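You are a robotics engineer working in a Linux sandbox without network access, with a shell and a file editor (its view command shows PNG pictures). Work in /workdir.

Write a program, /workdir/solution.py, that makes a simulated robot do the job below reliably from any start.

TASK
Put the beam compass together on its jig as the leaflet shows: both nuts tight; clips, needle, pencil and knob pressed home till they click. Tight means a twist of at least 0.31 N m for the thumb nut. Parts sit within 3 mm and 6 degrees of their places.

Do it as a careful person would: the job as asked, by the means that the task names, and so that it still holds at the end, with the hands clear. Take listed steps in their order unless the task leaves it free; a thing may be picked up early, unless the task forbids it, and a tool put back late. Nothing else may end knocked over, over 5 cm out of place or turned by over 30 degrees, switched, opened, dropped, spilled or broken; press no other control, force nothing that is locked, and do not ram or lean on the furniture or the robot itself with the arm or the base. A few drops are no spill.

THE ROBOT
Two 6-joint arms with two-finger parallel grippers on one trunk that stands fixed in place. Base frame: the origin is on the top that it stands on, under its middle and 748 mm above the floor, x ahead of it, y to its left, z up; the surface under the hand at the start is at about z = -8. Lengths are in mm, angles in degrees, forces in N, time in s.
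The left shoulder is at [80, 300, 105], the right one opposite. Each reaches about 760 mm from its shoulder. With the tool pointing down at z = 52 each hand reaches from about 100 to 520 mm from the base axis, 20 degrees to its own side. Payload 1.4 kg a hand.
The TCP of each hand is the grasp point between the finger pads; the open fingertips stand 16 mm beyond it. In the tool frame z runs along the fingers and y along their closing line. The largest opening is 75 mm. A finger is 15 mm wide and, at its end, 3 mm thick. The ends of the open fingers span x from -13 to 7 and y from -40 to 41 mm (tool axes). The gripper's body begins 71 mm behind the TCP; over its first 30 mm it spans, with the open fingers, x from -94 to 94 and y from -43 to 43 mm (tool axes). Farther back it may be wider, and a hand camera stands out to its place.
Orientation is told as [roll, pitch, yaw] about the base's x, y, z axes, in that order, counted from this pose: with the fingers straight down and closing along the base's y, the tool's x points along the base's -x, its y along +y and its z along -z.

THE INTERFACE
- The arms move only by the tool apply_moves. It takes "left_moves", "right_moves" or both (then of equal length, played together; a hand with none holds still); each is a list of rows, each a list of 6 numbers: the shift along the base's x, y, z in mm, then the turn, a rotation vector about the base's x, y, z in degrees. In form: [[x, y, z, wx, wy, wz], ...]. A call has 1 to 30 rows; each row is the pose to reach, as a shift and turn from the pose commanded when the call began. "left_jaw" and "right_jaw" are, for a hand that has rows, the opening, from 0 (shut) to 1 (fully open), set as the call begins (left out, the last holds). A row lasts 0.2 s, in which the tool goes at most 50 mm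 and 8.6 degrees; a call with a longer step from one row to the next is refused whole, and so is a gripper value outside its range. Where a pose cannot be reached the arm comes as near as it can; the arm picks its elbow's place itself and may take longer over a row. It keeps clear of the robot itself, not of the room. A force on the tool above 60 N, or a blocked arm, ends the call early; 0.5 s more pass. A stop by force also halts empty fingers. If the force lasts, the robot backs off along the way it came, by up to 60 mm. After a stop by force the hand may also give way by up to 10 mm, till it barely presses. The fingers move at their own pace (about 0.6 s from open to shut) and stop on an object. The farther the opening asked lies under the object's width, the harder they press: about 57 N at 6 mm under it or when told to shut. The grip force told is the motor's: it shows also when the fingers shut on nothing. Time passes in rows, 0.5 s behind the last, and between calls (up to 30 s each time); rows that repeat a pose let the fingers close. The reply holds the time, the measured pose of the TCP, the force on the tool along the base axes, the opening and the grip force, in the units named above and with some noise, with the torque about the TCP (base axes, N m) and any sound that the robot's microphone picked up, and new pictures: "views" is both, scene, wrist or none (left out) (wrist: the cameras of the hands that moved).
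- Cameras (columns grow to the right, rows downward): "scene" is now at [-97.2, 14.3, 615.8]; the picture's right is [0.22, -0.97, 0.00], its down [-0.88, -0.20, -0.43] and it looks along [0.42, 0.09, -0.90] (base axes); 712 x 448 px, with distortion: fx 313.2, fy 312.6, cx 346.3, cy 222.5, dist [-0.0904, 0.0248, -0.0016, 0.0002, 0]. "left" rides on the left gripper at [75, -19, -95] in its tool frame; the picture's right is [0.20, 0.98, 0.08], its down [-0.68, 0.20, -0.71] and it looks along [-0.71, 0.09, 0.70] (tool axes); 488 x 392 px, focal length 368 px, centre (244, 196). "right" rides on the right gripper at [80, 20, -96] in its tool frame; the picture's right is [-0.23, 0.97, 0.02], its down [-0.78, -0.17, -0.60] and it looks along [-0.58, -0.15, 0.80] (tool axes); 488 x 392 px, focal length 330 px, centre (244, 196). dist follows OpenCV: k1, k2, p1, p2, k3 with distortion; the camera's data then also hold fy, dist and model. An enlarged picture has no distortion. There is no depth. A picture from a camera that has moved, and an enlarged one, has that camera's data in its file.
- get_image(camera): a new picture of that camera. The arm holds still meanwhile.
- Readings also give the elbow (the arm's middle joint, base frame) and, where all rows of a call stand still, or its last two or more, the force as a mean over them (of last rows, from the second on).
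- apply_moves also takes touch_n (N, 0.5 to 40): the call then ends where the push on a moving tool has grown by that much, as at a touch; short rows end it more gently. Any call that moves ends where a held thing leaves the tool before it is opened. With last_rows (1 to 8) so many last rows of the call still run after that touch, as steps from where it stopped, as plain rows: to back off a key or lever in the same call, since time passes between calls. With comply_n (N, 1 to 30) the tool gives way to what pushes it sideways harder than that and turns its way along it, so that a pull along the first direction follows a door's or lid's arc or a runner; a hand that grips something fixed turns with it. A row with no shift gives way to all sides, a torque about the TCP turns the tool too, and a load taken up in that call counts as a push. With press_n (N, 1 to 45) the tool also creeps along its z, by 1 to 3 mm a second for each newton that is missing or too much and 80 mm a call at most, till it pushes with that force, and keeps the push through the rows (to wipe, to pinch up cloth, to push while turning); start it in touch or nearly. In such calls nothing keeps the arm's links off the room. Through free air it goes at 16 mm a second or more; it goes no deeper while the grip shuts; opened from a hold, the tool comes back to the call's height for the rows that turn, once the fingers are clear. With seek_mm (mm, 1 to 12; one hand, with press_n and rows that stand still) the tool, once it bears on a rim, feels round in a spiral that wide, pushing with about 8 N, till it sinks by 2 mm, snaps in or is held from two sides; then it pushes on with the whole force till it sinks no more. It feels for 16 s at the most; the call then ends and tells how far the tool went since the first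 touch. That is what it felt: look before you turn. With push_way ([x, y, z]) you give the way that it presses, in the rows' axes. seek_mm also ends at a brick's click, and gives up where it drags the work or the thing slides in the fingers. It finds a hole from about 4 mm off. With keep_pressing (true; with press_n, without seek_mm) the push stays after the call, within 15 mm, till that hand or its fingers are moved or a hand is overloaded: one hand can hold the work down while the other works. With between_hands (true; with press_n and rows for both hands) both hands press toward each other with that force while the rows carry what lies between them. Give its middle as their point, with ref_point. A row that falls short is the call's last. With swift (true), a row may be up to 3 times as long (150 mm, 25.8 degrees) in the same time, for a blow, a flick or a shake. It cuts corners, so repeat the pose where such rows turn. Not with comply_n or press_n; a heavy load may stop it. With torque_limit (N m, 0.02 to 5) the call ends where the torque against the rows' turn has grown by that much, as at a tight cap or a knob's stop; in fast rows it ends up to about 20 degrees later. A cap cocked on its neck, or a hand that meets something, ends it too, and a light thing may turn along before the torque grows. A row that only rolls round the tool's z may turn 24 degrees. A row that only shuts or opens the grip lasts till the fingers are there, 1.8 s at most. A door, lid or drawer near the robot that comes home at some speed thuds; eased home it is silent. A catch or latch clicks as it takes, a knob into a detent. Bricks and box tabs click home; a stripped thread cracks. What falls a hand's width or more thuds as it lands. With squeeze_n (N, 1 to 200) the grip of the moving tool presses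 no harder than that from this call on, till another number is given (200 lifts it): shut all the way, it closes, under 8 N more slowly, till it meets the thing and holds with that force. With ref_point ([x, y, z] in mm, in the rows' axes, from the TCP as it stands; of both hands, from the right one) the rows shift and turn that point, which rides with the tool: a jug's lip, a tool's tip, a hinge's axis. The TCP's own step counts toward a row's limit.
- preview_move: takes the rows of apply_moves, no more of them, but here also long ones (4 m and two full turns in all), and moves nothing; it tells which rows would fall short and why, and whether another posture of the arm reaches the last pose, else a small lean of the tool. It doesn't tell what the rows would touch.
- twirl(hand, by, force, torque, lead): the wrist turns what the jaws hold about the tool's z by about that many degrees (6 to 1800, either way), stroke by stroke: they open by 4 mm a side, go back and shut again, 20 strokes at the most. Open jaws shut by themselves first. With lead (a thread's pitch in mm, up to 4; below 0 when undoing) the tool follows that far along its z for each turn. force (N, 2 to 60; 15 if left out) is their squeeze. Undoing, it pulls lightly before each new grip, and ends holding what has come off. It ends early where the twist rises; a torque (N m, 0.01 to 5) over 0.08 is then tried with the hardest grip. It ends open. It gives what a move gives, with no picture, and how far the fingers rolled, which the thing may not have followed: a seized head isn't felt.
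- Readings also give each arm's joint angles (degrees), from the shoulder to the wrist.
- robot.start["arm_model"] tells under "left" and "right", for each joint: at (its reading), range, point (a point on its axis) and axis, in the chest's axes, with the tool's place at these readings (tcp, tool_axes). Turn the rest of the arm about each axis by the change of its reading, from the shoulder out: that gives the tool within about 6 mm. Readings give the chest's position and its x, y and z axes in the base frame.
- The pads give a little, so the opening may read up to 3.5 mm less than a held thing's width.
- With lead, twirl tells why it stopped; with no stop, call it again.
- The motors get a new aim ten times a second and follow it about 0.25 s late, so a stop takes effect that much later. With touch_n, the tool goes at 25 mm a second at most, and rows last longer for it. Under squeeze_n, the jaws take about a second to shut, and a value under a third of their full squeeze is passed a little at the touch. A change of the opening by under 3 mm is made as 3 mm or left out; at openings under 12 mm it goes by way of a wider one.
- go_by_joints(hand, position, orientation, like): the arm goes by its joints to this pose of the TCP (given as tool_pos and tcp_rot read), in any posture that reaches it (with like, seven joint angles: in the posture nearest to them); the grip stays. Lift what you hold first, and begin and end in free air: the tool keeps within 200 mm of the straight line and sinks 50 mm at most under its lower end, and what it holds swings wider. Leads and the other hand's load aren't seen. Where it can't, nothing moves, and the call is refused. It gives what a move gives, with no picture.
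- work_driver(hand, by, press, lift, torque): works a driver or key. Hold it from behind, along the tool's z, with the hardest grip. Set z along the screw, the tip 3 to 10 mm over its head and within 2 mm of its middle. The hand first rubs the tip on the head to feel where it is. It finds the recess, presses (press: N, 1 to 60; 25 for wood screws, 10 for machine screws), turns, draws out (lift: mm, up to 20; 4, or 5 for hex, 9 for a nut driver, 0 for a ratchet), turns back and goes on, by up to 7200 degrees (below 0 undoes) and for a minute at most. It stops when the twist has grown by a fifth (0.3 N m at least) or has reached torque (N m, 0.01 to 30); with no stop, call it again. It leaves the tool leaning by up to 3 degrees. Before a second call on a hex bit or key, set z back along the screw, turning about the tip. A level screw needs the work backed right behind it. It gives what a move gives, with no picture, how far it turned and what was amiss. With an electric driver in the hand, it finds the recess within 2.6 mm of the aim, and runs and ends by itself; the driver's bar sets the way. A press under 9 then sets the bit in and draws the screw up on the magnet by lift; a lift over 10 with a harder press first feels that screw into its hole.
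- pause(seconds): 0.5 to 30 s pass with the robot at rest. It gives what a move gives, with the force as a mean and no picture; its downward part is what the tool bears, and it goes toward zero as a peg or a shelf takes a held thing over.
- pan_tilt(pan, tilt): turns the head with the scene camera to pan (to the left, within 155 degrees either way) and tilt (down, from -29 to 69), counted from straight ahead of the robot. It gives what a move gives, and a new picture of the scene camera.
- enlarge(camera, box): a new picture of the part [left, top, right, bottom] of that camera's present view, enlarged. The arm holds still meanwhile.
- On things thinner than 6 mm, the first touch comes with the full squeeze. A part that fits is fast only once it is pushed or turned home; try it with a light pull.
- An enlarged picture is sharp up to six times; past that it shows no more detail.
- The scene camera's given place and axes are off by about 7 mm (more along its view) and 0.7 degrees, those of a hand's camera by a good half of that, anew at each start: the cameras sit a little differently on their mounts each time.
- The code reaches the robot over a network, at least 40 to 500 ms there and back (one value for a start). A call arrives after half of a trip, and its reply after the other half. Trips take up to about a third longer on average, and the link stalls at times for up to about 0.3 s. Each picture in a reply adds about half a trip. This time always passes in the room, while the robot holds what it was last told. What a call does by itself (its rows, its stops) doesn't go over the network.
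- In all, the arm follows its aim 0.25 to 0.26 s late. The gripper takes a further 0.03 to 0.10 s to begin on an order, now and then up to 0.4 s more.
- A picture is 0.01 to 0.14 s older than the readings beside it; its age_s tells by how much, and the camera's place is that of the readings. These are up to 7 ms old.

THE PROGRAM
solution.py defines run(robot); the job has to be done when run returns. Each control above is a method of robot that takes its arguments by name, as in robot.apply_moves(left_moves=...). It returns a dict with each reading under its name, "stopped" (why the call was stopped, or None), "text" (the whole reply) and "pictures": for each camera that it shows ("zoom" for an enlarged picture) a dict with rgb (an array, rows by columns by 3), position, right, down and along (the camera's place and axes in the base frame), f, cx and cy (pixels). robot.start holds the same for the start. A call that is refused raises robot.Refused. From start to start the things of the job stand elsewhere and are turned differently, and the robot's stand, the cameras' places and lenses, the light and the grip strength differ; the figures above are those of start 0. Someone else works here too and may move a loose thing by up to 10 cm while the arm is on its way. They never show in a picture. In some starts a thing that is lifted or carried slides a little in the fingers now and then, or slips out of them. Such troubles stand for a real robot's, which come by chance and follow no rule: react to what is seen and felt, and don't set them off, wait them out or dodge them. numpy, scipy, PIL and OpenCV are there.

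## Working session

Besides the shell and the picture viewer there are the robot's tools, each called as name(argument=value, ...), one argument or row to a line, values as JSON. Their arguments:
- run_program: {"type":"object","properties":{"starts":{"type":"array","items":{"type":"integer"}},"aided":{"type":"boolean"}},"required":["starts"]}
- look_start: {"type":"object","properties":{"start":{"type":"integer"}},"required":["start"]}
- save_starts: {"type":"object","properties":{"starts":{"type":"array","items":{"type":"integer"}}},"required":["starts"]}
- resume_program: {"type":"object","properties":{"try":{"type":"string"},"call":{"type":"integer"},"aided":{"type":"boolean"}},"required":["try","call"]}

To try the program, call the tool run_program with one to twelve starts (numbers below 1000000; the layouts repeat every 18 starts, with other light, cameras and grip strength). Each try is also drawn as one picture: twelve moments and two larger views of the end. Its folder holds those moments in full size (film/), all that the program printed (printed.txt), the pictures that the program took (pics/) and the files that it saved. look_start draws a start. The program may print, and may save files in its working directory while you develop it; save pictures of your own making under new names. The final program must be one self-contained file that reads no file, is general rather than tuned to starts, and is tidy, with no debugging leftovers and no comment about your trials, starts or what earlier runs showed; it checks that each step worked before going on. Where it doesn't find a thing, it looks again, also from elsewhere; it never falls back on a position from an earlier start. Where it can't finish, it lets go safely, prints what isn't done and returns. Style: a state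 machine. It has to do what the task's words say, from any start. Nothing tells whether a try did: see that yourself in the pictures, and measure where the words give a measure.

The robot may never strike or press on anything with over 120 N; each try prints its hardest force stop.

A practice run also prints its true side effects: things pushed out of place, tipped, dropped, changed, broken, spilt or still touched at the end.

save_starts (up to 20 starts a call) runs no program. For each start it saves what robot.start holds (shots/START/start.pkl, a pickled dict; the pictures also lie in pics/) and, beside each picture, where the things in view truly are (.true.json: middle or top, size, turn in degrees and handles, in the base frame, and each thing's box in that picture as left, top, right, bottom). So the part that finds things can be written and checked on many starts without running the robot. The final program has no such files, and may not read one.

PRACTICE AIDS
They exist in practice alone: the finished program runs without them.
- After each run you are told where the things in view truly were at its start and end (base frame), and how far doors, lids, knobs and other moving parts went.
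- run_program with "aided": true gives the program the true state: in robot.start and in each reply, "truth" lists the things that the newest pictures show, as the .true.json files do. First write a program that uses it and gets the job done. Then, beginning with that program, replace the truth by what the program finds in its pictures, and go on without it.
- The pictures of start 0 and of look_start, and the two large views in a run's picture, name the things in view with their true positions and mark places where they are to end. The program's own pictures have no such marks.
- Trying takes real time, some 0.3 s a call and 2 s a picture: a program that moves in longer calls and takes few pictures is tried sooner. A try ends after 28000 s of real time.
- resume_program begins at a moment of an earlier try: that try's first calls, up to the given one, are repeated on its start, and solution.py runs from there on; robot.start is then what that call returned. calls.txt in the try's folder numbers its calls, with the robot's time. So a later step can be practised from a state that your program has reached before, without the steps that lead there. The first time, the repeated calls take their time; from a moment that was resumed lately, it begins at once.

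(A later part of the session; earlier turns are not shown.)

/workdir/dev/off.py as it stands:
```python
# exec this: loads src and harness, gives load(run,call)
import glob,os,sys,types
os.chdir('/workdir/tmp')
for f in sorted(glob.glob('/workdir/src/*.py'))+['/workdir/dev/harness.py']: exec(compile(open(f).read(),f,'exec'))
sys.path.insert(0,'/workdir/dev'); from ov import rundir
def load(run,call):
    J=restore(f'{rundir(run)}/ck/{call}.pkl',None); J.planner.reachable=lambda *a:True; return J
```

```bash
cd /workdir && cat src/f_eyes.py
```

```text
# --------------------------------------------------------------------------- looking

CELL = 200
CELLS = [np.array([x, y, 0.0]) for x in (200, 400, 600) for y in range(-500, 701, CELL)]
BEYOND_DOUBT, SURE, FOUND, SEEN = 0.76, 0.66, 0.58, 0.5


def camera_pose(data):
    left, _, right = np.linalg.svd(np.c_[data["right"], data["down"], data["along"]])
    return frame(data["position"], left @ right)


def white_of(rgb):
    """The camera's colour cast, from the greyish pixels of a picture."""
    pixels, white = np.float32(rgb[::4, ::4]), np.ones(3, np.float32)
    for limit in (0.1, 0.05, 0.04):
        _, saturation, brightness = hue_saturation_brightness(pixels / white)
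        grey = pixels[(saturation < limit) & (brightness > 65) & (brightness < 235)]
        if len(grey) > 200:
            white = np.median(grey / grey.mean(axis=1, keepdims=True), axis=0)
    return white


def cells_near(point):
    return sorted(CELLS, key=lambda cell: length((cell - point)[:2]))


def distinct(guesses, kind, angle, most):
    """The best of (score, pose) that lie apart or differ by more than an angle."""
    kept = []
    for score, pose in sorted(guesses, key=lambda each: -each[0]):
        if all(length(carry(pose - other, kind.shape.middle)) > 20
               or length(step_between(nearest_twin(kind, pose, other, 1), other)[3:]) > angle for _, other in kept):
            kept.append((score, pose))
        if len(kept) == most:
            break
    return kept


def best_span(values):
    """The run of values with the greatest sum."""
    sums = np.r_[0, np.cumsum(values)]
    end = max(np.argmax(sums - np.minimum.accumulate(sums)), 1)
    return slice(np.argmin(sums[:end]), end)


class Eyes:
    """Takes pictures, finds things in them and tells the belief."""

    def __init__(self, link, belief):
        self.link, self.belief = link, belief
        self.lens = dict(link.reading["pictures"])
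        self.white = {camera: white_of(data["rgb"]) for camera, data in self.lens.items()}
        self.mount = {hand: inverse(link.tool(hand)) @ camera_pose(self.lens[hand]) for hand in HANDS}
        self.mount["scene"] = camera_pose(self.lens["scene"])

    def turn_head(self, point):
        offset = point - self.mount["scene"][:3, 3]
        pan, tilt = np.degrees([math.atan2(offset[1], offset[0]), math.atan2(-offset[2], length(offset[:2]))])
        self.lens["scene"] = self.link.call("pan_tilt", pan=float(pan), tilt=float(min(tilt, 66)))["pictures"]["scene"]
        self.mount["scene"] = camera_pose(self.lens["scene"])

    def balance(self, camera):
        self.white[camera] = white_of(self.link.call("get_image", camera=camera)["pictures"][camera]["rgb"])

    def pixels(self, camera, points):
        """Where points lie in a camera's plain picture, and its pixels per mm there."""
        lens = self.lens[camera]
        seen = carry(inverse(self.belief.camera(camera, self.mount[camera])[0]), np.atleast_2d(points))
        depth = np.maximum(seen[:, 2:], 30)
        flat = seen[:, :2] / depth
        (k1, k2), square = lens.get("dist", (0, 0))[:2], np.minimum(np.sum(flat ** 2, axis=1, keepdims=True), 2)
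        return flat * (1 + k1 * square + k2 * square ** 2) * lens["f"] + (lens["cx"], lens["cy"]), lens["f"] / depth

    def snap(self, camera, points, border):
        """An enlarged picture of the points, with a border of so many mm."""
        size = np.array(self.lens[camera]["rgb"].shape[1::-1])
        pixels, per_mm = self.pixels(camera, points)
        if camera == "scene" and np.any(np.abs(pixels - size / 2) + border * per_mm > size / 2):
            self.turn_head(np.atleast_2d(points).mean(axis=0))
            pixels, per_mm = self.pixels(camera, points)
        low, high = np.clip([(pixels - border * per_mm).min(axis=0), (pixels + border * per_mm).max(axis=0)], 0, size)
        half = size / 2 * np.clip(((high - low) / size).max(), 1 / 6, 1)
        middle = np.clip((low + high) / 2, half, size - half)
        reply = self.link.call("enlarge", camera=camera, box=[round(v) for v in np.r_[middle - half, middle + half]])
        return Picture(camera, reply["pictures"]["zoom"], self.white[camera], self.mount[camera])

    def viewer(self, picture):
        return self.belief.camera(picture.camera, picture.mount)

    def body(self, hand):
        """(shape, pose) of the pieces of an arm, the fingers first."""
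        tool, frames = self.belief.pose(hand), self.belief.frames(hand, self.belief.links[hand])
        pieces = [(shape, tool @ frame(Y * side * self.link.opening(hand) / 2)) for side, shape in FINGERS.items()]
        pieces += [(shape, tool if link == 6 else frames[link]) for link, shape in ARM_BODY.items()]
        return pieces + [(CAMERA_BODY, tool @ self.mount[hand])]

    def screens(self, picture, thing, pose):
        """What may stand between the camera and a thing that has this pose before it."""
        eye, size = inverse(self.viewer(picture)[0]), self.belief.size(thing)
        bodies = [(other.kind.shape, self.belief.pose(other), self.belief.size(other), 0.5)
                  for other in self.belief.located() if other is not thing]
        for hand in HANDS:
            own = hand == picture.camera
            bodies += [(shape, place, 1, (0.7 if own else 1.5) if k < 2 else 5)
                       for k, (shape, place) in enumerate(self.body(hand)[:2 if own else None])]
        target, screens = carry(pose, thing.kind.shape.middle) * size, []
        for shape, place, scale, grown in bodies:
            seen = eye @ place
            middle = carry(seen, shape.middle * scale)
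            nearest = target * np.clip(middle @ target / (target @ target), 0, 1)
            if length(middle - nearest) < shape.radius * scale + thing.kind.shape.radius * size + 15:
                screens.append((shape, np.diag([1 / scale] * 3 + [1]) @ inverse(seen) @ np.diag([size] * 3 + [1]), grown))
        return screens

    def corners(self, thing):
        return carry(self.belief.pose(thing), thing.kind.shape.corners * self.belief.size(thing))

    def sight(self, picture, thing, slack=(0.1, 0.05)):
        expected, slopes = self.belief.relative(self.viewer(picture), thing)
        doubt = self.belief.doubt(slopes) + spread(*slack)
        return track(picture, thing.kind.shape, expected, doubt, self.screens(picture, thing, expected))

    def observe(self, picture, thing):
        """Looks for a thing near where it is believed to be. True if seen, False if missing, None if out of sight."""
        sighting = self.sight(picture, thing)
        if sighting is None or sighting.share * thing.kind.shape.radius < 2.5:
            return None
        if sighting.score < SURE:
            slack = 3, min(6, 200 / thing.kind.shape.radius)
            shifted = self.sight(picture, thing, slack)
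            if shifted and shifted.score > max(sighting.score, SEEN) + 0.08:
                self.belief.loosen(thing, spread(*slack))
                sighting = shifted
        if sighting.score < SEEN:
            return False if sighting.share > 0.3 else None
        self.belief.absorb(lambda: self.belief.relative(self.viewer(picture), thing), sighting)
        return True

    def look(self, camera, things, points=None, border=15):
        """Takes one picture of the points, or else of the things, and observes each thing."""
        points = np.vstack([self.corners(thing) for thing in things]) if points is None else points
        picture = self.snap(camera, points, border)
        return [self.observe(picture, thing) for thing in things]

    def look_at_fingers(self, hand):
        """Learns how a hand's camera sits on it, from the fingers in its picture."""
        opening = self.link.opening(hand)
        shape = Shape(finger_solids(opening, 1) + finger_solids(opening, -1), spacing=1)
        tips = [(0, side * opening / 2, z) for side in (-1, 1) for z in (-20, FINGERTIP)]
        picture = self.snap(hand, carry(self.belief.pose(hand), tips), 14)
        expected, slopes = self.belief.relative(self.viewer(picture), hand)
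        sighting = track(picture, shape, expected, self.belief.doubt(slopes) + spread(0.1, 0.05), [])
        if sighting is None or sighting.edges < SEEN:
            return False
        self.belief.absorb(lambda: self.belief.relative(self.viewer(picture), hand), sighting)
        return True


class Finder:
    """Searches pictures for things whose place is not known."""

    def __init__(self, eyes, jig):
        self.eyes, self.belief, self.jig, self.tiles = eyes, eyes.belief, jig, {}

    def claimed(self, picture, thing):
        """The areas of a picture that show the thing's look-alikes."""
        eye, areas = inverse(self.eyes.viewer(picture)[0]), []
        for other in self.belief.located():
            if other is not thing and (other.kind in (thing.kind, LEAFLET, JIG) or other.carrier):
                pose, size = eye @ self.belief.pose(other), self.belief.size(other) + 0.08 * (other.kind is LEAFLET)
                solids = [carry(pose, solid.corners * size) for solid in other.kind.shape.solids[other.kind is JIG:]]
                areas += [picture.project(corners) for corners in solids if corners[:, 2].min() > 30]
        return areas

    def grounded(self, picture, thing, pose):
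        """The pose, slid along the line of sight onto the jig's base if it is seen against that."""
        if not (thing.kind.grips and self.jig.located):
            return pose
        base, to_jig = JIG.shape.solids[0], inverse(self.belief.pose(self.jig))
        corners = carry(to_jig @ pose, thing.kind.shape.corners * self.belief.scale) / self.belief.scale
        sight = pose[:3, 3] - self.eyes.viewer(picture)[0][:3, 3]
        shift = sight / sight[2] * (base.corners[:, 2].max() - corners[:, 2].min())
        off_middle = corners.mean(axis=0) + to_jig[:3, :3] @ shift - base.middle
        return moved(pose, shift * self.belief.scale) if np.all(np.abs(off_middle[:2]) < base.half[:2]) else pose

    def guesses(self, picture, thing, spot, rests, reach, heading=None):
        """(score, pose in the base frame) of clearly different ways in which a thing may lie near a spot."""
        kind, eye, claimed = thing.kind, self.eyes.viewer(picture)[0], self.claimed(picture, thing)
        unsure = kind.scaled and self.belief.covariance[0, 0] > 0.02 ** 2
        doubt, found = turned_spread(eye[:3, :3].T, spread((1, 1, 0.01), 0.001)), []
        pixels = reach * picture.focal / max(carry(inverse(eye), spot)[2], 100)
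        for size in (0.95, 1, 1.05) if unsure else (self.belief.size(thing),):
            poses = [kind.resting(turn, yaw, spot, size) for turn, span in rests
                     for yaw in np.arange(0, span, np.clip(400 / kind.shape.radius, 3, 15))]
            poses = [inverse(eye) @ pose for pose in poses if heading is None or abs(pose[:3, 0] @ heading) > 0.99]
            poses = [frame(pose[:3, 3] / size, pose[:3, :3]) for pose in poses]
            found += [(score, eye @ frame(pose[:3, 3] * size, pose[:3, :3]))
                      for score, pose in search(picture, kind.crown or kind.shape, poses, doubt, pixels, (), claimed)]
        return distinct(found, kind, 25, 7)

    def suppose(self, thing, pose):
        turns = min(8, 280 / thing.kind.shape.radius) if thing.kind.grips else (0.05, 0.05, 3)
        self.belief.put(thing, pose, spread((8, 8, 6), turns))

    def test(self, picture, thing, pose):
        """The score and the fitted pose of a guess."""
        self.suppose(thing, pose)
        sighting, thing.pose = self.eyes.sight(picture, thing), None
        if sighting is None or sighting.share < 0.25:
            return 0, pose
        fitted = frame(sighting.pose[:3, 3] * self.belief.size(thing), sighting.pose[:3, :3])
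        score = sighting.score - 0.3 * max(0.6 - sighting.share, 0) - 0.5 * max(0.35 - sighting.ends, 0)
        return score, self.eyes.viewer(picture)[0] @ fitted if thing.kind.grips else pose

    def examine(self, camera, thing, pose):
        """Takes a close look at a guess, trying all ways of lying there. Gives the best score, pose and picture."""
        kind, corners = thing.kind, carry(pose, thing.kind.shape.corners * self.belief.size(thing))
        picture = self.eyes.snap(camera, corners, 30)
        spot = np.r_[carry(pose, kind.shape.middle)[:2], corners[:, 2].min()]
        others = self.guesses(picture, thing, spot, kind.leanings(), 20, pose[:3, 0] if kind.shape.radius > 100 else None)
        tests = [self.test(picture, thing, start) for start in [pose] + [start for _, start in others]]
        order = np.argsort([-score - 0.04 * (k == 0) for k, (score, _) in enumerate(tests)])
        return *self.test(picture, thing, tests[order[0]][1]), picture

    def accept(self, thing, score, pose, picture):
        thing.pose = None
        if score > FOUND:
            self.suppose(thing, pose)
            self.eyes.observe(picture, thing)
        return score > FOUND

    def confirm(self, camera, thing):
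        """Sees a thing again near its believed place, a small one on whatever face, or else forgets that place."""
        pose = self.belief.pose(thing)
        if thing.kind.shape.radius > 50 and self.eyes.look(camera, [thing], border=30) == [True]:
            return True
        self.belief.lose(thing)
        return self.accept(thing, *self.examine(camera, thing, pose))

    def trace_board(self, board):
        """Finds a plain board, whose size is not fixed, as the rectangle that holds the most of its colour."""
        picture = self.eyes.snap("scene", board.hint, 220)
        eye, scale, best = inverse(self.eyes.viewer(picture)[0]), self.belief.scale, 1000
        wood = np.float32(likeness(hue_saturation_brightness(picture.blurred(1)), "pine", False)) - 0.55
        for thing in self.belief.located():
            area = cv2.convexHull(np.int32(picture.project(carry(eye, self.eyes.corners(thing)))))
            cv2.fillConvexPoly(wood, area, -0.05 if thing.kind.grips else -0.3)
        ticks = np.arange(-220, 221, 2)
        for yaw in range(90):
            pose = frame(board.hint, Z * yaw)
            grids = [np.stack(np.broadcast_arrays(ticks[:, None], ticks, z), axis=-1) for z in (0, 8)]
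            flat = np.minimum(*(cv2.remap(wood, np.float32(picture.project(carry(eye @ pose, grid))), None,
                                          cv2.INTER_LINEAR, borderValue=-1) for grid in grids))
            ys = best_span(cv2.blur(flat, (1, 60)).max(axis=0))
            for _ in range(2):
                xs = best_span(flat[:, ys].sum(axis=1))
                ys = best_span(flat[xs].sum(axis=0))
            if flat[xs, ys].sum() > best:
                best, (across, along) = flat[xs, ys].sum(), np.array(flat[xs, ys].shape) / scale
                board.kind = Kind(Shape([slab(across, (-along, along), (1, 8), "pine")]), [(UPRIGHT, 180)])
                self.belief.put(board, pose @ frame((ticks[xs].mean(), ticks[ys].mean(), 0)), spread(6, (0.5, 0.5, 1)))
        if board.located:
            self.eyes.observe(picture, board)

    def tile(self, camera, cell, radius):
        key = camera, *cell[:2], radius
        if key not in self.tiles:
            self.tiles[key] = self.eyes.snap(camera, cell, radius)
        return self.tiles[key]

    def candidates(self, camera, thing, cells):
        """The likeliest poses of a thing in some cells of the table."""
        kind, found = thing.kind, []
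        floor = (self.belief.pose(self.jig)[2, 3] if self.jig.located else -5) + 6 * bool(kind.grips)
        for cell, rest in itertools.product(cells, kind.rests):
            picture = self.tile(camera, cell + Z * floor, 170 if kind.shape.radius < 100 else 280)
            found += [(score, self.grounded(picture, thing, pose))
                      for score, pose in self.guesses(picture, thing, cell + Z * floor, [rest], 0.7 * CELL)]
        return [pose for _, pose in distinct(found, kind, 10 if kind.shape.radius > 100 else 180, 5)]

    def find(self, camera, thing, cells, likely=(), refuted=()):
        """Tries the likely poses, then searches cells of the table, the first few first, sparing refuted spots."""
        def examined(poses):
            return (self.examine(camera, thing, pose) for pose in poses
                    if all(length((carry(pose, thing.kind.shape.middle) - spot)[:2]) > 20 for spot in refuted))

        results = [(0, None, None), *((score + 0.1, *rest) for score, *rest in examined(likely))]
        for some in filter(None, (cells[:4], cells[4:9], cells[9:])):
            if max(result[0] for result in results) > SURE:
                break
            for result in examined(self.candidates(camera, thing, some)):
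                results.append(result)
                if result[0] > BEYOND_DOUBT:
                    break
        return self.accept(thing, *max(results, key=lambda result: result[0]))
```

```bash
cd /workdir && cat src/d_vision.py src/e_belief.py
```

```text
# --------------------------------------------------------------------------- finding shapes in pictures

PAINTS = {  # ranges of hue, saturation and brightness
    "red": ((-14, 10), (0.30, 1), (40, 999)),
    "orange": ((12, 32), (0.37, 1), (50, 999)),
    "blue": ((-142, -115), (0.18, 1), (15, 999)),
    "purple": ((-108, -75), (0.09, 0.3), (40, 999)),
    "brass": ((27, 50), (0.25, 0.55), (40, 999)),
    "brown": ((3, 26), (0.14, 0.36), (40, 150)),
    "walnut": ((8, 29), (0.18, 0.38), (50, 170)),
    "pine": ((20, 42), (0.10, 0.3), (90, 999)),
    "steel": ((-180, 180), (0, 0.07), (75, 999)),
    "black": ((-180, 180), (0, 0.1), (0, 58)),
    "paper": ((-180, 180), (0, 0.08), (140, 999)),
}
OPPONENT = np.float32([[0.33, 0.33, 0.33], [1, -1, 0], [-0.4, -0.4, 0.8]])
CHROMA = np.float32([[1, -0.5, -0.5], [0, 0.866, -0.866], [1, 1, 1]])
DIRECTIONS = 8


def hue_saturation_brightness(rgb):
    a, b, total = cv2.split(cv2.transform(rgb, CHROMA))
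    return np.degrees(np.arctan2(b, a)), cv2.magnitude(a, b) / (total + 12), np.maximum.reduce(cv2.split(rgb))


def likeness(colours, paint, glossy):
    """From 0 to 1: how well hue, saturation and brightness suit a paint, which gloss may wash out."""
    ranges, result = np.float32(PAINTS[paint]), 1
    if glossy:
        ranges = ranges * np.float32([[1, 1], [0.5, 1.2], [0.7, 1.5]]) + np.float32([[-14, 5], [0, 0.02], [0, 0]])
    for value, (low, high), ramp in zip(colours, ranges, (7, 0.06, 25)):
        result = result * np.clip(1 - np.maximum(low - value, value - high) / ramp, 0, 1)
    return result


class Picture:
    """A picture without distortion, balanced to the camera's white."""

    def __init__(self, camera, data, white, mount):
        self.camera, self.rgb, self.white = camera, data["rgb"], np.float32(white)
        self.mount, self.glossy = mount, camera in HANDS
        self.focal, self.centre = data["f"], np.array([data["cx"], data["cy"]]) - 0.5
        self.size = np.array(self.rgb.shape[1::-1])

    def project(self, points):
        return points[..., :2] / np.maximum(points[..., 2:], 1) * self.focal + self.centre

    def slopes(self, points, directions, origin):
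        """How far points move along directions in the picture as their shape shifts, and turns about the origin."""
        shift = np.c_[directions, -np.sum(directions * points[:, :2], axis=1) / points[:, 2]]
        shift *= self.focal / points[:, 2:]
        return np.c_[shift, np.radians(np.cross(points - origin, shift))]

    @lru_cache(maxsize=6)
    def blurred(self, step):
        return cv2.GaussianBlur(cv2.transform(np.float32(self.rgb), np.diag(1 / self.white)), (0, 0), 0.55 * step)

    @lru_cache(maxsize=2)
    def cues(self, step, paints):
        """Reduced maps, from 0 to 100: edges of each direction, then likeness to each paint, then unlikeness."""
        small = cv2.resize(self.blurred(step), None, fx=1 / step, fy=1 / step, interpolation=cv2.INTER_LINEAR)
        image = cv2.transform(small, OPPONENT)
        across, down = cv2.Sobel(image, -1, 1, 0) / 4, cv2.Sobel(image, -1, 0, 1) / 4
        xx, xy, yy = (cv2.transform(a * b, np.ones((1, 3))) / (image[..., 0] + 30) ** 2
                      for a, b in ((across, across), (across, down), (down, down)))
        maps = []
        for angle in np.arange(DIRECTIONS) * math.pi / DIRECTIONS:
            cos, sin = math.cos(angle), math.sin(angle)
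            energy = np.maximum(3 * (cos * cos * xx + 2 * cos * sin * xy + sin * sin * yy) - 2 * (xx + yy), 0)
            maps.append(energy / (energy + 0.15 ** 2))
        colours = hue_saturation_brightness(small)
        alike = [likeness(colours, paint, self.glossy) for paint in paints]
        return np.uint8(np.array(maps + alike + [1 - each for each in alike]) * 100)


class Outline:
    """The edge points of a shape that a picture should show, with their outward normals in the picture."""

    def __init__(self, picture, shape, pose, screens, most):
        index, contour = shape.edges_facing(inverse(pose)[:3, 3])
        points = carry(pose, shape.points[index])
        inside = np.all(np.abs(picture.project(points) - picture.size / 2) < picture.size / 2 - 4, axis=1)
        inside = np.flatnonzero(inside & (points[:, 2] > 25))
        lengths = np.linalg.norm(np.cross(shape.tangents[index[inside]] @ pose[:3, :3].T, unit(points[inside])), axis=1)
        evenly = inside[np.diff(np.round(np.cumsum(lengths)), prepend=0) > 0]
        chosen = tried = thinned(evenly, 2 * most)
        chosen = chosen[~shape.hides(inverse(pose)[:3, 3], shape.points[index[chosen]])]
        unscreened = len(chosen)
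        for screen, seen_from, grown in screens:
            chosen = chosen[~screen.hides(seen_from[:3, 3], carry(seen_from, points[chosen]), grown)]
        self.share = len(inside) / max(len(index), 1) * len(chosen) / max(unscreened, 1)
        self.extent = len(chosen) * len(evenly) / max(len(tried), 1) * shape.spacing
        chosen = thinned(chosen, most)
        index, self.contour, self.points = index[chosen], contour[chosen], points[chosen]
        self.pixels, self.paints = picture.project(self.points), shape.paints[index]
        along, outward = (picture.project(self.points + 0.1 * way @ pose[:3, :3].T) - self.pixels
                          for way in (shape.tangents[index], shape.face_a[index] + shape.face_b[index]))
        self.normals = unit(along[:, ::-1] * (-1, 1))
        self.normals[np.sum(self.normals * outward, axis=1) < 0] *= -1

    def __len__(self):
        return len(self.points)

    def steps_across(self, picture, reach):
        """Offsets and weights of the colour steps across each edge, and how well the colour inside each suits."""
        step = max(1.0, round(reach / 5) / 2)
        offsets = np.arange(-math.ceil(reach / step) - 3, math.ceil(reach / step) + 4) * step
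        line = self.pixels[:, None] + offsets[:, None] * self.normals[:, None]
        aside = 1.5 * step * (self.normals[:, ::-1] * (1, -1))[:, None]
        rows = [cv2.remap(picture.blurred(step), np.float32(line + k * aside), None, cv2.INTER_LINEAR,
                          borderMode=cv2.BORDER_REPLICATE) for k in (-1, 0, 1)]
        mean = sum(rows) / 3
        colours, suits = np.array(hue_saturation_brightness(mean)), np.zeros(mean.shape[:2])
        for paint in set(self.paints):
            suits[self.paints == paint] = likeness(colours[:, self.paints == paint], paint, picture.glossy)
        profile = cv2.transform(mean, OPPONENT)
        change = np.linalg.norm(profile[:, 3:-1] - profile[:, 1:-3], axis=2)
        sideways = np.linalg.norm(cv2.transform(rows[2] - rows[0], OPPONENT), axis=2)[:, 3:-3] / 1.5
        before, here, after = change[:, :-2], change[:, 1:-1], change[:, 2:]
        exact = np.clip((before - after) / np.minimum(2 * (before - 2 * here + after), -1e-6), -0.5, 0.5)
        energy = np.maximum(here ** 2 - 2 * sideways ** 2, 0) / (profile[:, 3:-3, 0] + 30) ** 2
        weights = ((here > before) & (here >= after)) * energy / (energy + 0.08 ** 2)
        mirrors = np.isin(self.paints, ("steel", "brass", "pine"))[:, None]
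        weights *= 1 - np.where(mirrors, 0.4, 0.8) * (1 - suits[:, :-6])
        return offsets[3:-3] + step * exact, weights, suits[:, :-6]


@dataclass
class Sighting:
    """A shape's pose before the camera, what the picture tells about it, and how well it bears it out."""
    pose: np.ndarray
    information: np.ndarray
    pull: np.ndarray
    edges: float
    ends: float
    colour: float
    share: float
    surprise: float

    @property
    def score(self):
        return self.edges * (0.6 + 0.4 * self.colour) - 0.003 * self.surprise


def grain(picture, shape, pose):
    """The size, in pixels, of the cells in which a shape is searched."""
    millimetres = np.clip(shape.radius / 14, 1.1, 2.5 if shape.radius < 200 else 5)
    return max(1.5, round(2 * millimetres * picture.focal / max(carry(pose, shape.middle)[2], shape.radius, 60)) / 2)


def slid(picture, pose, doubt, anchor, pixel):
    """The likeliest pose, given the doubt about it, that puts the anchor point on the pixel."""
    for _ in range(2):
        point = carry(pose, anchor)
        slopes = picture.slopes(np.array([point, point]), np.eye(2), pose[:3, 3])
        step = doubt @ slopes.T @ np.linalg.solve(slopes @ doubt @ slopes.T, pixel - picture.project(point))
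        pose = moved(pose, step[:3], step[3:])
    return pose


def search(picture, shape, poses, doubt, reach, screens=(), taken=()):
    """Slides each pose over the picture, by up to reach pixels, avoiding taken areas. Gives (score, pose), best first."""
    step = grain(picture, shape, poses[0])
    cells, paints = math.ceil(reach / step), sorted(set(shape.paints))
    maps = picture.cues(step, tuple(paints)).copy()
    for layer, area in itertools.product(maps, taken):
        cv2.fillConvexPoly(layer, cv2.convexHull(np.int32(area / step)), 20)
    maps = np.pad(maps, ((0, 0), (cells + 3,) * 2, (cells + 3,) * 2), constant_values=20)
    windows = np.lib.stride_tricks.sliding_window_view(maps, (2 * cells + 1,) * 2, axis=(1, 2))

    def mean_of(layer, pixels):
        column, row = np.int32((pixels + 0.5) / step + 3).T
        return windows[layer, row, column].sum(axis=0, dtype=np.uint16) / np.float32(100 * max(len(row), 1))

    found = []
    for pose in poses:
        outline = Outline(picture, shape, pose, screens, 100)
        if len(outline) < 12:
            continue
        direction = np.int32(np.round(np.arctan2(*outline.normals.T[::-1]) / math.pi * DIRECTIONS)) % DIRECTIONS
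        rim = thinned(np.flatnonzero(outline.contour), 40)
        layer, offset = DIRECTIONS + np.searchsorted(paints, outline.paints[rim]), 1.3 * step * outline.normals[rim]
        scores = (0.6 * mean_of(direction, outline.pixels) + 0.28 * mean_of(layer, outline.pixels[rim] - offset)
                  + 0.12 * mean_of(layer + len(paints), outline.pixels[rim] + offset))
        _, best, _, cell = cv2.minMaxLoc(scores)
        anchor = outline.points.mean(axis=0)
        pixel = picture.project(anchor) + (np.array(cell) - cells) * step
        found.append((best, slid(picture, pose, doubt, carry(inverse(pose), anchor), pixel)))
    return sorted(found, key=lambda each: -each[0])


def fit(picture, shape, pose, expected, doubt, screens=()):
    """Draws the shape's edges onto the picture's, starting at pose and held by the doubt about the expected pose."""
    stiffness = np.linalg.inv(doubt)
    widest = 2.2 * grain(picture, shape, pose)
    for reach in np.geomspace(max(widest, 4), max(widest / 8, 2.5), 4):
        outline = Outline(picture, shape, pose, screens, 250)
        if len(outline) < 12:
            return None
        offsets, weights, suits = outline.steps_across(picture, reach)
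        per_mm = picture.focal / outline.points[:, 2].mean()
        trust = np.where(outline.contour, 1, 0.5)
        trust *= min(outline.extent * per_mm / 8, len(outline), 40) / trust.sum()
        # The seventh unknown is how much fatter the thing looks than its model.
        slopes = np.c_[picture.slopes(outline.points, outline.normals, pose[:3, 3]), outline.contour]
        prior = np.pad(stiffness, (0, 1))
        prior[6, 6] = 1 / (0.2 + 0.04 * per_mm) ** 2
        noise, step, astray = 0.5 ** 2 + (0.08 * per_mm) ** 2, np.zeros(7), np.r_[step_between(expected, pose), 0]
        for width in np.geomspace(reach / 2, max(reach / 6, 0.7), 6):
            near = weights * np.exp(-0.5 * ((offsets - (slopes @ step)[:, None]) / width) ** 2)
            total = near.sum(axis=1) + 1e-9
            aim, backing = (near * offsets).sum(axis=1) / total, total / (total + 0.25) / 0.8
            weighed = slopes.T * backing * trust / max(noise, width ** 2 / 2)
            step = np.linalg.solve(weighed @ slopes + prior, weighed @ aim - prior @ astray)
        pose = moved(pose, step[:3], step[3:6])
    joint = weighed @ slopes
    information = joint[:6, :6] - np.outer(joint[:6, 6], joint[6, :6]) / (joint[6, 6] + prior[6, 6])
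    astray = step_between(expected, pose)
    colour = suits[np.arange(len(outline)), np.abs(offsets - (slopes @ step)[:, None]).argmin(axis=1)]
    endwise = (outline.normals @ np.linalg.eigh(outline.normals.T @ outline.normals)[1][:, 0]) ** 2 + 1e-6
    return Sighting(pose, information, stiffness @ astray, np.average(backing, weights=trust),
                    np.average(backing, weights=trust * endwise), np.average(colour, weights=trust), outline.share,
                    astray @ stiffness @ astray)


def track(picture, shape, expected, doubt, screens):
    """The best sighting of a shape near its expected pose, or None where too little of it is in view."""
    outline = Outline(picture, shape, expected, screens, 60)
    if len(outline) < 12:
        return None
    anchor, step = outline.points.mean(axis=0), grain(picture, shape, expected)
    shift = picture.slopes(np.array([anchor, anchor]), np.eye(2), expected[:3, 3])
    reach = 3.5 * math.sqrt(np.linalg.eigvalsh(shift @ doubt @ shift.T)[-1])
    rest = doubt - doubt @ shift.T @ np.linalg.solve(shift @ doubt @ shift.T, shift @ doubt)
    slopes = picture.slopes(outline.points, outline.normals, expected[:3, 3])
    warps = np.sqrt(np.abs(np.linalg.eigvals(rest @ slopes.T @ slopes / len(slopes))))
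    starts = [expected]
    if reach > 1.5 * step or warps.max() > 0.5 * step:
        count = int(min(np.prod(1 + 2.5 * warps / step), 60))
        draws = np.random.default_rng(0).multivariate_normal(np.zeros(6), 1.5 * rest, count, check_valid="ignore")
        poses = [expected] + [moved(expected, draw[:3], draw[3:]) for draw in draws]
        starts += [pose for _, pose in search(picture, shape, poses, doubt, min(reach, 40 * step), screens)[:2]]
    sightings = [fit(picture, shape, start, expected, doubt, screens) for start in starts]
    return max(filter(None, sightings), key=lambda each: each.score, default=None)


# --------------------------------------------------------------------------- where everything is believed to be

LINK_MASSES = ((1, 1.47, (0, 0, 132)), (2, 0.98, (122, 0, 54)), (3, 0.47, (0, 0, -55)), (4, 0.4, (0, 0, 0)),
               (5, 0.7, (0, 0, -75)))
BACKLASH = np.array([0.14, 0.02, 0.02, 0.05, 0.07, 0.1])
JOINT_PLAY = np.array([0.08, 0.05, 0.06, 0.1, 0.12, 0.16])


@dataclass(eq=False)
class Thing:
    """A thing's pose counts from its carrier: a hand, another thing, or with none the base frame.

    While it has no pose, the search for it begins at the hint."""
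    name: str
    kind: Kind
    carrier: object = None
    pose: np.ndarray = None
    hint: np.ndarray = field(default_factory=lambda: 320 * X)

    @property
    def located(self):
        return self.pose is not None and (self.carrier in (None, *HANDS) or self.carrier.located)


def spread(shift, turn):
    """Covariance of a pose from standard deviations in mm and degrees, each one number or three."""
    return np.diag(np.r_[np.broadcast_to(shift, 3), np.broadcast_to(turn, 3)] ** 2.0)


def twists(pose):
    """Maps a small shift and turn in the pose's own axes to the same motion about the base frame's origin."""
    axes, matrix = pose[:3, :3], np.zeros((6, 6))
    matrix[:3, :3] = matrix[3:, 3:] = axes
    matrix[:3, 3:] = np.radians(np.cross(pose[:3, 3], axes.T).T)
    return matrix


def joint_loads(hand, joints):
    """The torque of the arm's weight about each joint, in N m."""
    frames, loads = link_frames(hand, joints), np.zeros(np.shape(joints))
    axes = joint_axes(frames)
    for link, mass, middle in LINK_MASSES:
        lever = (frames[..., link, :3, :] @ (*middle, 1))[..., None, :] - frames[..., :6, :3, 3]
        torques = 0.00981 * mass * (axes[..., 1] * lever[..., 0] - axes[..., 0] * lever[..., 1])
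        loads[..., :link + 1] += torques[..., :link + 1]
    return loads


def turned_spread(axes, covariance):
    both = np.kron(np.eye(2), axes)
    return both @ covariance @ both.T


class Belief:
    """One Kalman filter over the kit's size, the errors of the arms and cameras, and the poses of all things."""

    def __init__(self, things):
        self.things, self.slots, self.joints, self.links, self.placed = things, {}, {}, {}, {}
        unknowns = [("scale", [0.045], 1), ("scene", [5, 5, 9, 0.6, 0.6, 0.6], 0)]
        for hand in HANDS:
            unknowns += [((hand, "foot"), [5, 5, 5, 0.8, 0.8, 0.1], 0), ((hand, "joints"), [1.5, 1.5, 2, 3, 2, 3], 0),
                         ((hand, "sag"), [0, 0.06, 0.08, 0.3, 0.4, 0], [0, 0.05, 0.1, 0.2, 0.7, 0]),
                         ((hand, "play"), JOINT_PLAY, 0), ((hand, "camera"), [2.6, 2.6, 4.6, 0.35, 0.35, 0.35], 0)]
        for thing in things:
            unknowns += [(thing, np.ones(6), 0), ((thing, "size"), [0.001 + 0.08 / thing.kind.shape.radius], 0)]
        self.values = np.concatenate([np.broadcast_to(value, len(sigma)) for _, sigma, value in unknowns]) * 1.0
        self.covariance = np.diag(np.concatenate([sigma for _, sigma, _ in unknowns]) ** 2)
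        for (name, sigma, _), end in zip(unknowns, np.cumsum([len(sigma) for _, sigma, _ in unknowns])):
            self.slots[name] = slice(end - len(sigma), end)
        self.first_values, self.first_covariance = self.values.copy(), self.covariance.copy()

    @property
    def scale(self):
        return self.values[0]

    def size(self, thing):
        return self.scale if thing.kind.scaled else 1.0

    def located(self):
        return [thing for thing in self.things if thing.located]

    def loosen(self, name, covariance):
        self.covariance[self.slots[name], self.slots[name]] += covariance

    def forget_errors(self, hand):
        slot = slice(self.slots[hand, "foot"].start, self.slots[hand, "camera"].stop)
        self.values[slot], self.placed = self.first_values[slot], {}
        self.covariance[slot], self.covariance[:, slot] = self.first_covariance[slot], self.first_covariance[:, slot]

    def read_joints(self, hand, joints):
        """Takes new joint readings. The farther the arm went, the more of its small errors are forgotten."""
        travel = np.abs(joints - self.joints.get(hand, joints))
        self.joints[hand], self.placed = joints, {}
        self.links[hand] = np.clip(self.links.get(hand, joints), joints - BACKLASH, joints + BACKLASH)
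        slot, kept = self.slots[hand, "play"], 0.95 * np.exp(-travel / 0.7 - travel.max() / 30)
        self.values[slot] *= kept
        self.covariance[slot] *= kept[:, None]
        self.covariance[:, slot] *= kept
        self.loosen((hand, "play"), np.diag((1 - kept ** 2) * JOINT_PLAY ** 2))
        self.loosen((hand, "joints"), np.diag(travel * 0.006 ** 2))
        self.loosen((hand, "foot"), spread(0.02, 0.001) * travel.max())

    def corrected(self, pose, slopes, name):
        """A pose with one of the filter's corrections applied, and its twist per unit of each unknown."""
        slot, slopes = self.slots[name], slopes + np.zeros((6, len(self.values)))
        pose = pose @ frame(self.values[slot][:3], self.values[slot][3:])
        slopes[:, slot] = twists(pose)
        return pose, slopes

    def joint_errors(self, hand, joints):
        offset, sag, play = (self.values[self.slots[hand, name]] for name in ("joints", "sag", "play"))
        return offset + sag * joint_loads(hand, joints) + play

    def footing(self, hand):
        """The motion that takes an arm from where it is meant to stand to where it does, with slopes."""
        foot, slopes = self.corrected(frame(ARM_FOOT[hand]), 0, (hand, "foot"))
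        return foot @ frame(-ARM_FOOT[hand]), slopes

    def frames(self, hand, joints):
        """The true frames of the links and the tool at these joint readings."""
        return self.footing(hand)[0] @ link_frames(hand, joints + self.joint_errors(hand, joints))

    def true_tool(self, hand, joints):
        frames, slopes = self.frames(hand, joints), self.footing(hand)[1]
        for name, factor in (("joints", 1), ("play", 1), ("sag", joint_loads(hand, joints))):
            slopes[:, self.slots[hand, name]] = joint_slopes(frames, 0) * factor
        return frames[6], slopes

    def place(self, what):
        """Pose and slopes of a hand's tool or of a thing."""
        if what not in self.placed:
            if what is None:
                self.placed[what] = np.eye(4), np.zeros((6, len(self.values)))
            elif what in HANDS:
                self.placed[what] = self.true_tool(what, self.links[what])
            else:
                pose, slopes = self.place(what.carrier)
                self.placed[what] = self.corrected(pose @ what.pose, slopes, what)
        return self.placed[what]

    def pose(self, what):
        return self.place(what)[0]

    def camera(self, name, mount):
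        """Pose and slopes of a camera; its mount is the pose that is read, on the tool or in the base frame."""
        if name == "scene":
            return self.corrected(mount, 0, name)
        pose, slopes = self.place(name)
        return self.corrected(pose @ mount, slopes, (name, "camera"))

    def joints_to_reach(self, hand, goals):
        """The joint readings at which the tool truly stands at the goals, and how far they are from their limits."""
        joints, stretch = joints_for(hand, inverse(self.footing(hand)[0]) @ goals)
        joints = joints - self.joint_errors(hand, joints - self.values[self.slots[hand, "joints"]])
        margins = np.minimum(joints - JOINT_RANGE[:, 0], JOINT_RANGE[:, 1] - joints).min(axis=-1)
        return joints, np.minimum(margins, stretch / 2)

    def put(self, thing, pose, covariance, carrier=None):
        """Starts afresh with a thing; pose and covariance are in the carrier's axes."""
        slot = self.slots[thing]
        thing.carrier, thing.pose, self.placed = carrier, pose, {}
        self.values[slot] = self.covariance[slot] = self.covariance[:, slot] = 0
        self.loosen(thing, turned_spread(pose[:3, :3].T, covariance))

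    def lose(self, thing):
        if thing.located:
            thing.hint = self.pose(thing)[:3, 3]
        thing.carrier, thing.pose, self.placed = None, None, {}

    def hand_over(self, thing, carrier):
        """Lets a thing ride with another carrier from now on."""
        (pose, slopes), (base, base_slopes) = self.place(thing), self.place(carrier)
        change = np.eye(len(self.values))
        change[self.slots[thing]] = np.linalg.solve(twists(pose), slopes - base_slopes)
        self.covariance = change @ self.covariance @ change.T
        self.values[self.slots[thing]] = 0
        thing.carrier, thing.pose, self.placed = carrier, inverse(base) @ pose, {}

    def relative(self, viewer, what):
        """A thing or tool as seen from a viewer's pose and slopes, in units of its nominal size, with slopes."""
        (eye, eye_slopes), (pose, slopes) = viewer, self.place(what)
        seen = inverse(eye) @ pose
        slopes = np.linalg.solve(twists(frame(pose[:3, 3], eye[:3, :3])), slopes - eye_slopes)
        if what not in HANDS:
            size = self.size(what) + self.values[self.slots[what, "size"]]
            seen[:3, 3] /= size
            slopes[:3, self.slots[what, "size"].start] -= seen[:3, 3]
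            slopes[:3, self.slots["scale"].start] -= seen[:3, 3] * what.kind.scaled
            slopes[:3] /= size
        return seen, slopes

    def doubt(self, slopes):
        return slopes @ self.covariance @ slopes.T

    def absorb(self, predict, sighting):
        """Takes in a sighting; predict gives the pose that it is about, with slopes, by the present values."""
        soften = np.linalg.inv(np.eye(6) + sighting.information @ spread(0.05, 0.03))
        information, pull, before = soften @ sighting.information, soften @ sighting.pull, self.values
        for _ in range(3):
            seen, slopes = predict()
            gain = self.covariance @ slopes.T @ np.linalg.inv(np.eye(6) + information @ self.doubt(slopes))
            news = step_between(seen, sighting.pose) + slopes @ (self.values - before)
            values = before + gain @ (information @ news + pull)
            change, self.values, self.placed = np.abs(values - self.values).max(), values, {}
            if change < 0.5:
                break
        self.covariance = self.covariance - gain @ information @ slopes @ self.covariance
        self.covariance = (self.covariance + self.covariance.T) / 2
        for thing in self.located():
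            slot = self.slots[thing]
            thing.pose = thing.pose @ frame(self.values[slot][:3], self.values[slot][3:])
            self.values[slot] = 0
```

```bash
cd /workdir && cat exp/pl.py exp/pv.py; ls tmp/sv | head -50; df -h . | tail -1
```

```text
# offline planning over the surveyed layouts
exec(open('/workdir/dev/off.py').read())
def make(l):
    J=Job(types.SimpleNamespace(start=pickle.load(open(f'/workdir/shots/{l}/start.pkl','rb')))); B=J.belief; sc,out,hi=pickle.load(open(f'/workdir/tmp/sv/{l}.pkl','rb')); B.values[0]=sc
    J.things['head board'].kind=Kind(Shape([slab(hi[0],(-hi[1],hi[1]),(1,8),'pine')]),[])
    for n,p in out.items(): B.put(J.things[n],p,spread(1,1))
    if not J.things['needle'].located: B.put(J.things['needle'],out['beam board']@frame(np.array((3.2,-117.1,12))*sc),spread(1,1))
    rng=np.random.default_rng(l+int(os.environ.get('SEED',0)))
    for h in HANDS: B.read_joints(h,PARKED[h]); s=B.slots[h,'joints']; B.values[s]=rng.normal(size=6)*[1.5,1.5,2,2.5,2,3]*('SEED' in os.environ)
    J.planner.reachable=lambda *a:True; return J
if len(sys.argv)>1:
  for l in map(int,sys.argv[1:]):
    J=make(l); B=J.belief; o=[]; t0=time.process_time()
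    for s in STEPS:
        t=J.things[s.part]; w=''; J.planner.stops=0
        for k in range(5):
            if os.environ.get('ONLY') and s.part.split()[0] not in os.environ['ONLY']: break
            m=J.planner.first_move(t,J.assembly.seat(s),s,2) or (w:=w+'!') and J.planner.first_move(t,J.assembly.seat(s),s,6)
            if m is None: w+='NONE'; break
            f=lambda p:f"{angle_between(p[:3,2],-Z)*(1 if p[2,0]<0.02 else -1):.0f}"
            w+=(f"{m.cost:.0f}" if k==0 else '>')+m.hand[0].upper()+(f"{f(B.pose(t)@m.tool)}/{f(m.target@m.tool)}" if m.cost>8 or k else '')
            B.put(t,m.target,spread(1,1)); J.planner.stops+=1
            if m.final: break
        J.assembly.expect(s)
        if w: o.append(s.part[0]+w)
    print(l,*o,f'{time.process_time()-t0:.0f}s',flush=True)
import sys; args=sys.argv[1:]; sys.argv=sys.argv[:1]
exec(open('/workdir/exp/pl.py').read()); src=open('/workdir/exp/d1.py').read(); exec(src[src.index('class Fake'):src.index("K=[(")]); ims=[]
for a in args:
    l,n=a.split(':'); l=int(l); n=n.replace('1',' 1').replace('2',' 2'); J=make(l); B=J.belief; t=J.things[n]; P=J.planner
    E=Fake(glob.glob(f'/workdir/runs/01[01]_start{108+l}')[0],B); c=carry(B.pose(t),t.kind.shape.middle); pic=E.snap('scene',c+np.array(rectangle(50,50,0)),0); q=carry(inverse(E.viewer(pic)[0]),c); k=1.3*q[2]/pic.focal; uv=pic.project(q)
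    im=cv2.warpAffine(pic.rgb,np.c_[np.eye(2)*k,130-uv*k],(260,260)); cv2.putText(im,a,(2,12),0,.45,(255,255,0)); ims.append(im)
    for s in STEPS:
        if s.part==n: break
        J.assembly.expect(s)
    tools,w,so=P.grips(t); tw=twins_of(t.kind,B.scale); obs=J.room.obstacles(None,[t],with_arm=False); poses=((B.pose(t)@tw)[:,None]@tools).reshape(-1,4,4); W=np.tile(w,len(tw)); o={}
    for h in HANDS:
        cst=P.strain(h,poses,np.tile(so,len(tw)),s.lift,3); qq,m=B.joints_to_reach(h,poses)
        for i in np.flatnonzero(np.isfinite(cst)&(-poses[:,2,2]>.5)): key=(h[0],round(angle_between(tools[i%len(tools)][:3,2],-Z))); o[key]=max(o.get(key,-99),P.crowding(h,qq[i],W[i],obs,(8,))[1])
    print(a,c.round(),'up',B.pose(t)[2,:3].round(1),' '.join(f'{k[0]}{k[1]}:{v:.0f}' for k,v in sorted(o.items()) if v>-12 and k[1]<130))
ims+=[ims[0]*0]*(-len(ims)%5); cv2.imwrite('/workdir/tmp/a.png',np.vstack([np.hstack(ims[i:i+5]) for i in range(0,len(ims),5)])[...,::-1])
0.pkl
1.pkl
10.pkl
11.pkl
12.pkl
13.pkl
14.pkl
16.pkl
17.pkl
2.pkl
3.pkl
4.pkl
5.pkl
6.pkl
7.pkl
8.pkl
9.pkl
/dev/vda        252G  5.6G   76G   7% /
```

View /workdir/start0/pics/000_scene.png

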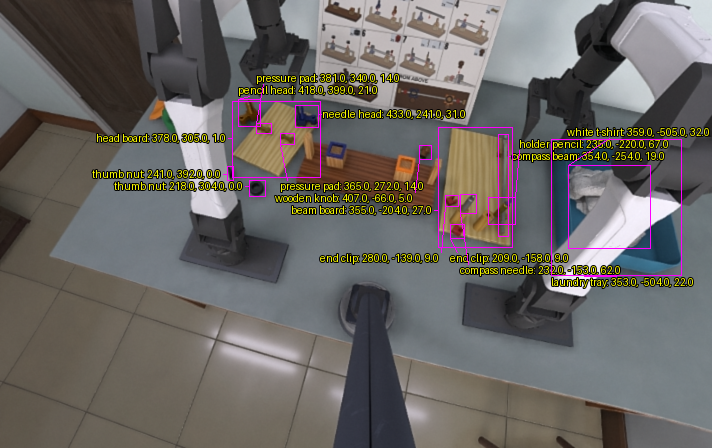

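```bash
cd /workdir && python3 exp/pv.py 0:clip1 0:clip2 3:clip1 3:clip2 5:clip1 5:clip2 7:clip1 7:clip2 9:clip1 9:clip2 10:clip1 10:clip2 8:knob 3:knob 3:beam 2>&1 | cut -c1-230
```

```text
0:clip1 [ 219. -162.    5.] up [-1. -0. -0.] r68:-11 r120:-11 r128:-11
0:clip2 [ 291. -143.    5.] up [-1. -0. -0.] l45:-1 l52:-7 l60:-7 l68:-10 l75:-7 r38:-11 r45:-10 r52:-7 r60:-3 r68:1 r75:-6 r82:-11 r90:-7 r98:2 r105:3 r112:3 r120:2 r128:2
3:clip1 [ 192. -265.   -2.] up [-1.   0.2 -0. ] l82:-6 r60:0 r68:-10 r82:-6
3:clip2 [ 390. -228.    0.] up [-1.  0. -0.] r45:-8 r52:-9 r60:-10 r68:-8 r75:-7 r82:1 r90:4 r98:3 r105:3
5:clip1 [ 167. -262.   -1.] up [-0.4  0.9 -0.1] l60:-9 l68:-8 r60:-7
5:clip2 [ 303. -173.   -5.] up [-1. -0.  0.] l112:-7 l120:-11 l128:-10 r45:-9 r52:1 r60:2 r68:3 r75:3 r82:-5 r90:-12 r105:-10
7:clip1 [ 367. -348.    3.] up [-1. -0.  0.] r38:-11 r45:-11 r52:-11 r60:-11 r75:-9 r82:0 r90:3 r98:0 r105:3 r112:2
7:clip2 [ 461. -265.   -7.] up [-1. -0. -0.] r90:-9 r98:4
9:clip1 [330.  24.  -3.] up [-1. -0. -0.] l45:-11 l90:-7 l98:3 r60:2 r68:2 r75:3 r82:3 r90:4 r98:3 r105:3 r112:2 r120:2 r128:1
9:clip2 [404.  31.  -3.] up [-1.  0. -0.] l75:3 l82:3 l90:4 l98:3 l105:3 l112:2 l120:2 l128:2 r98:3 r105:3 r112:2 r120:2 r128:1
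10:clip1 [ 274. -240.   -0.] up [-1. -0.  0.] r38:-10 r68:-11 r82:-10 r90:-7 r98:-3 r105:-2 r112:-3 r120:-3 r128:-2
10:clip2 [ 226. -197.   -7.] up [-1.  0. -0.] l45:-11 r52:-10 r60:-10 r68:-12 r98:-3 r105:-2 r112:-2 r120:-3 r128:-2
8:knob [412. -70.   6.] up [-0.1  1.   0.2] l90:-4 l98:-4 r52:-10 r68:-10 r75:-9 r82:-3 r90:0 r98:-3
3:knob [ 418. -118.    1.] up [0.1 1.  0.2] l82:-6 r52:-6 r60:-6 r68:-3 r75:0 r82:0 r90:4 r98:3 r105:-1 r112:-7
3:beam [ 318. -158.   -4.] up [-0.   1.  -0.1] l90:1 r90:3
```

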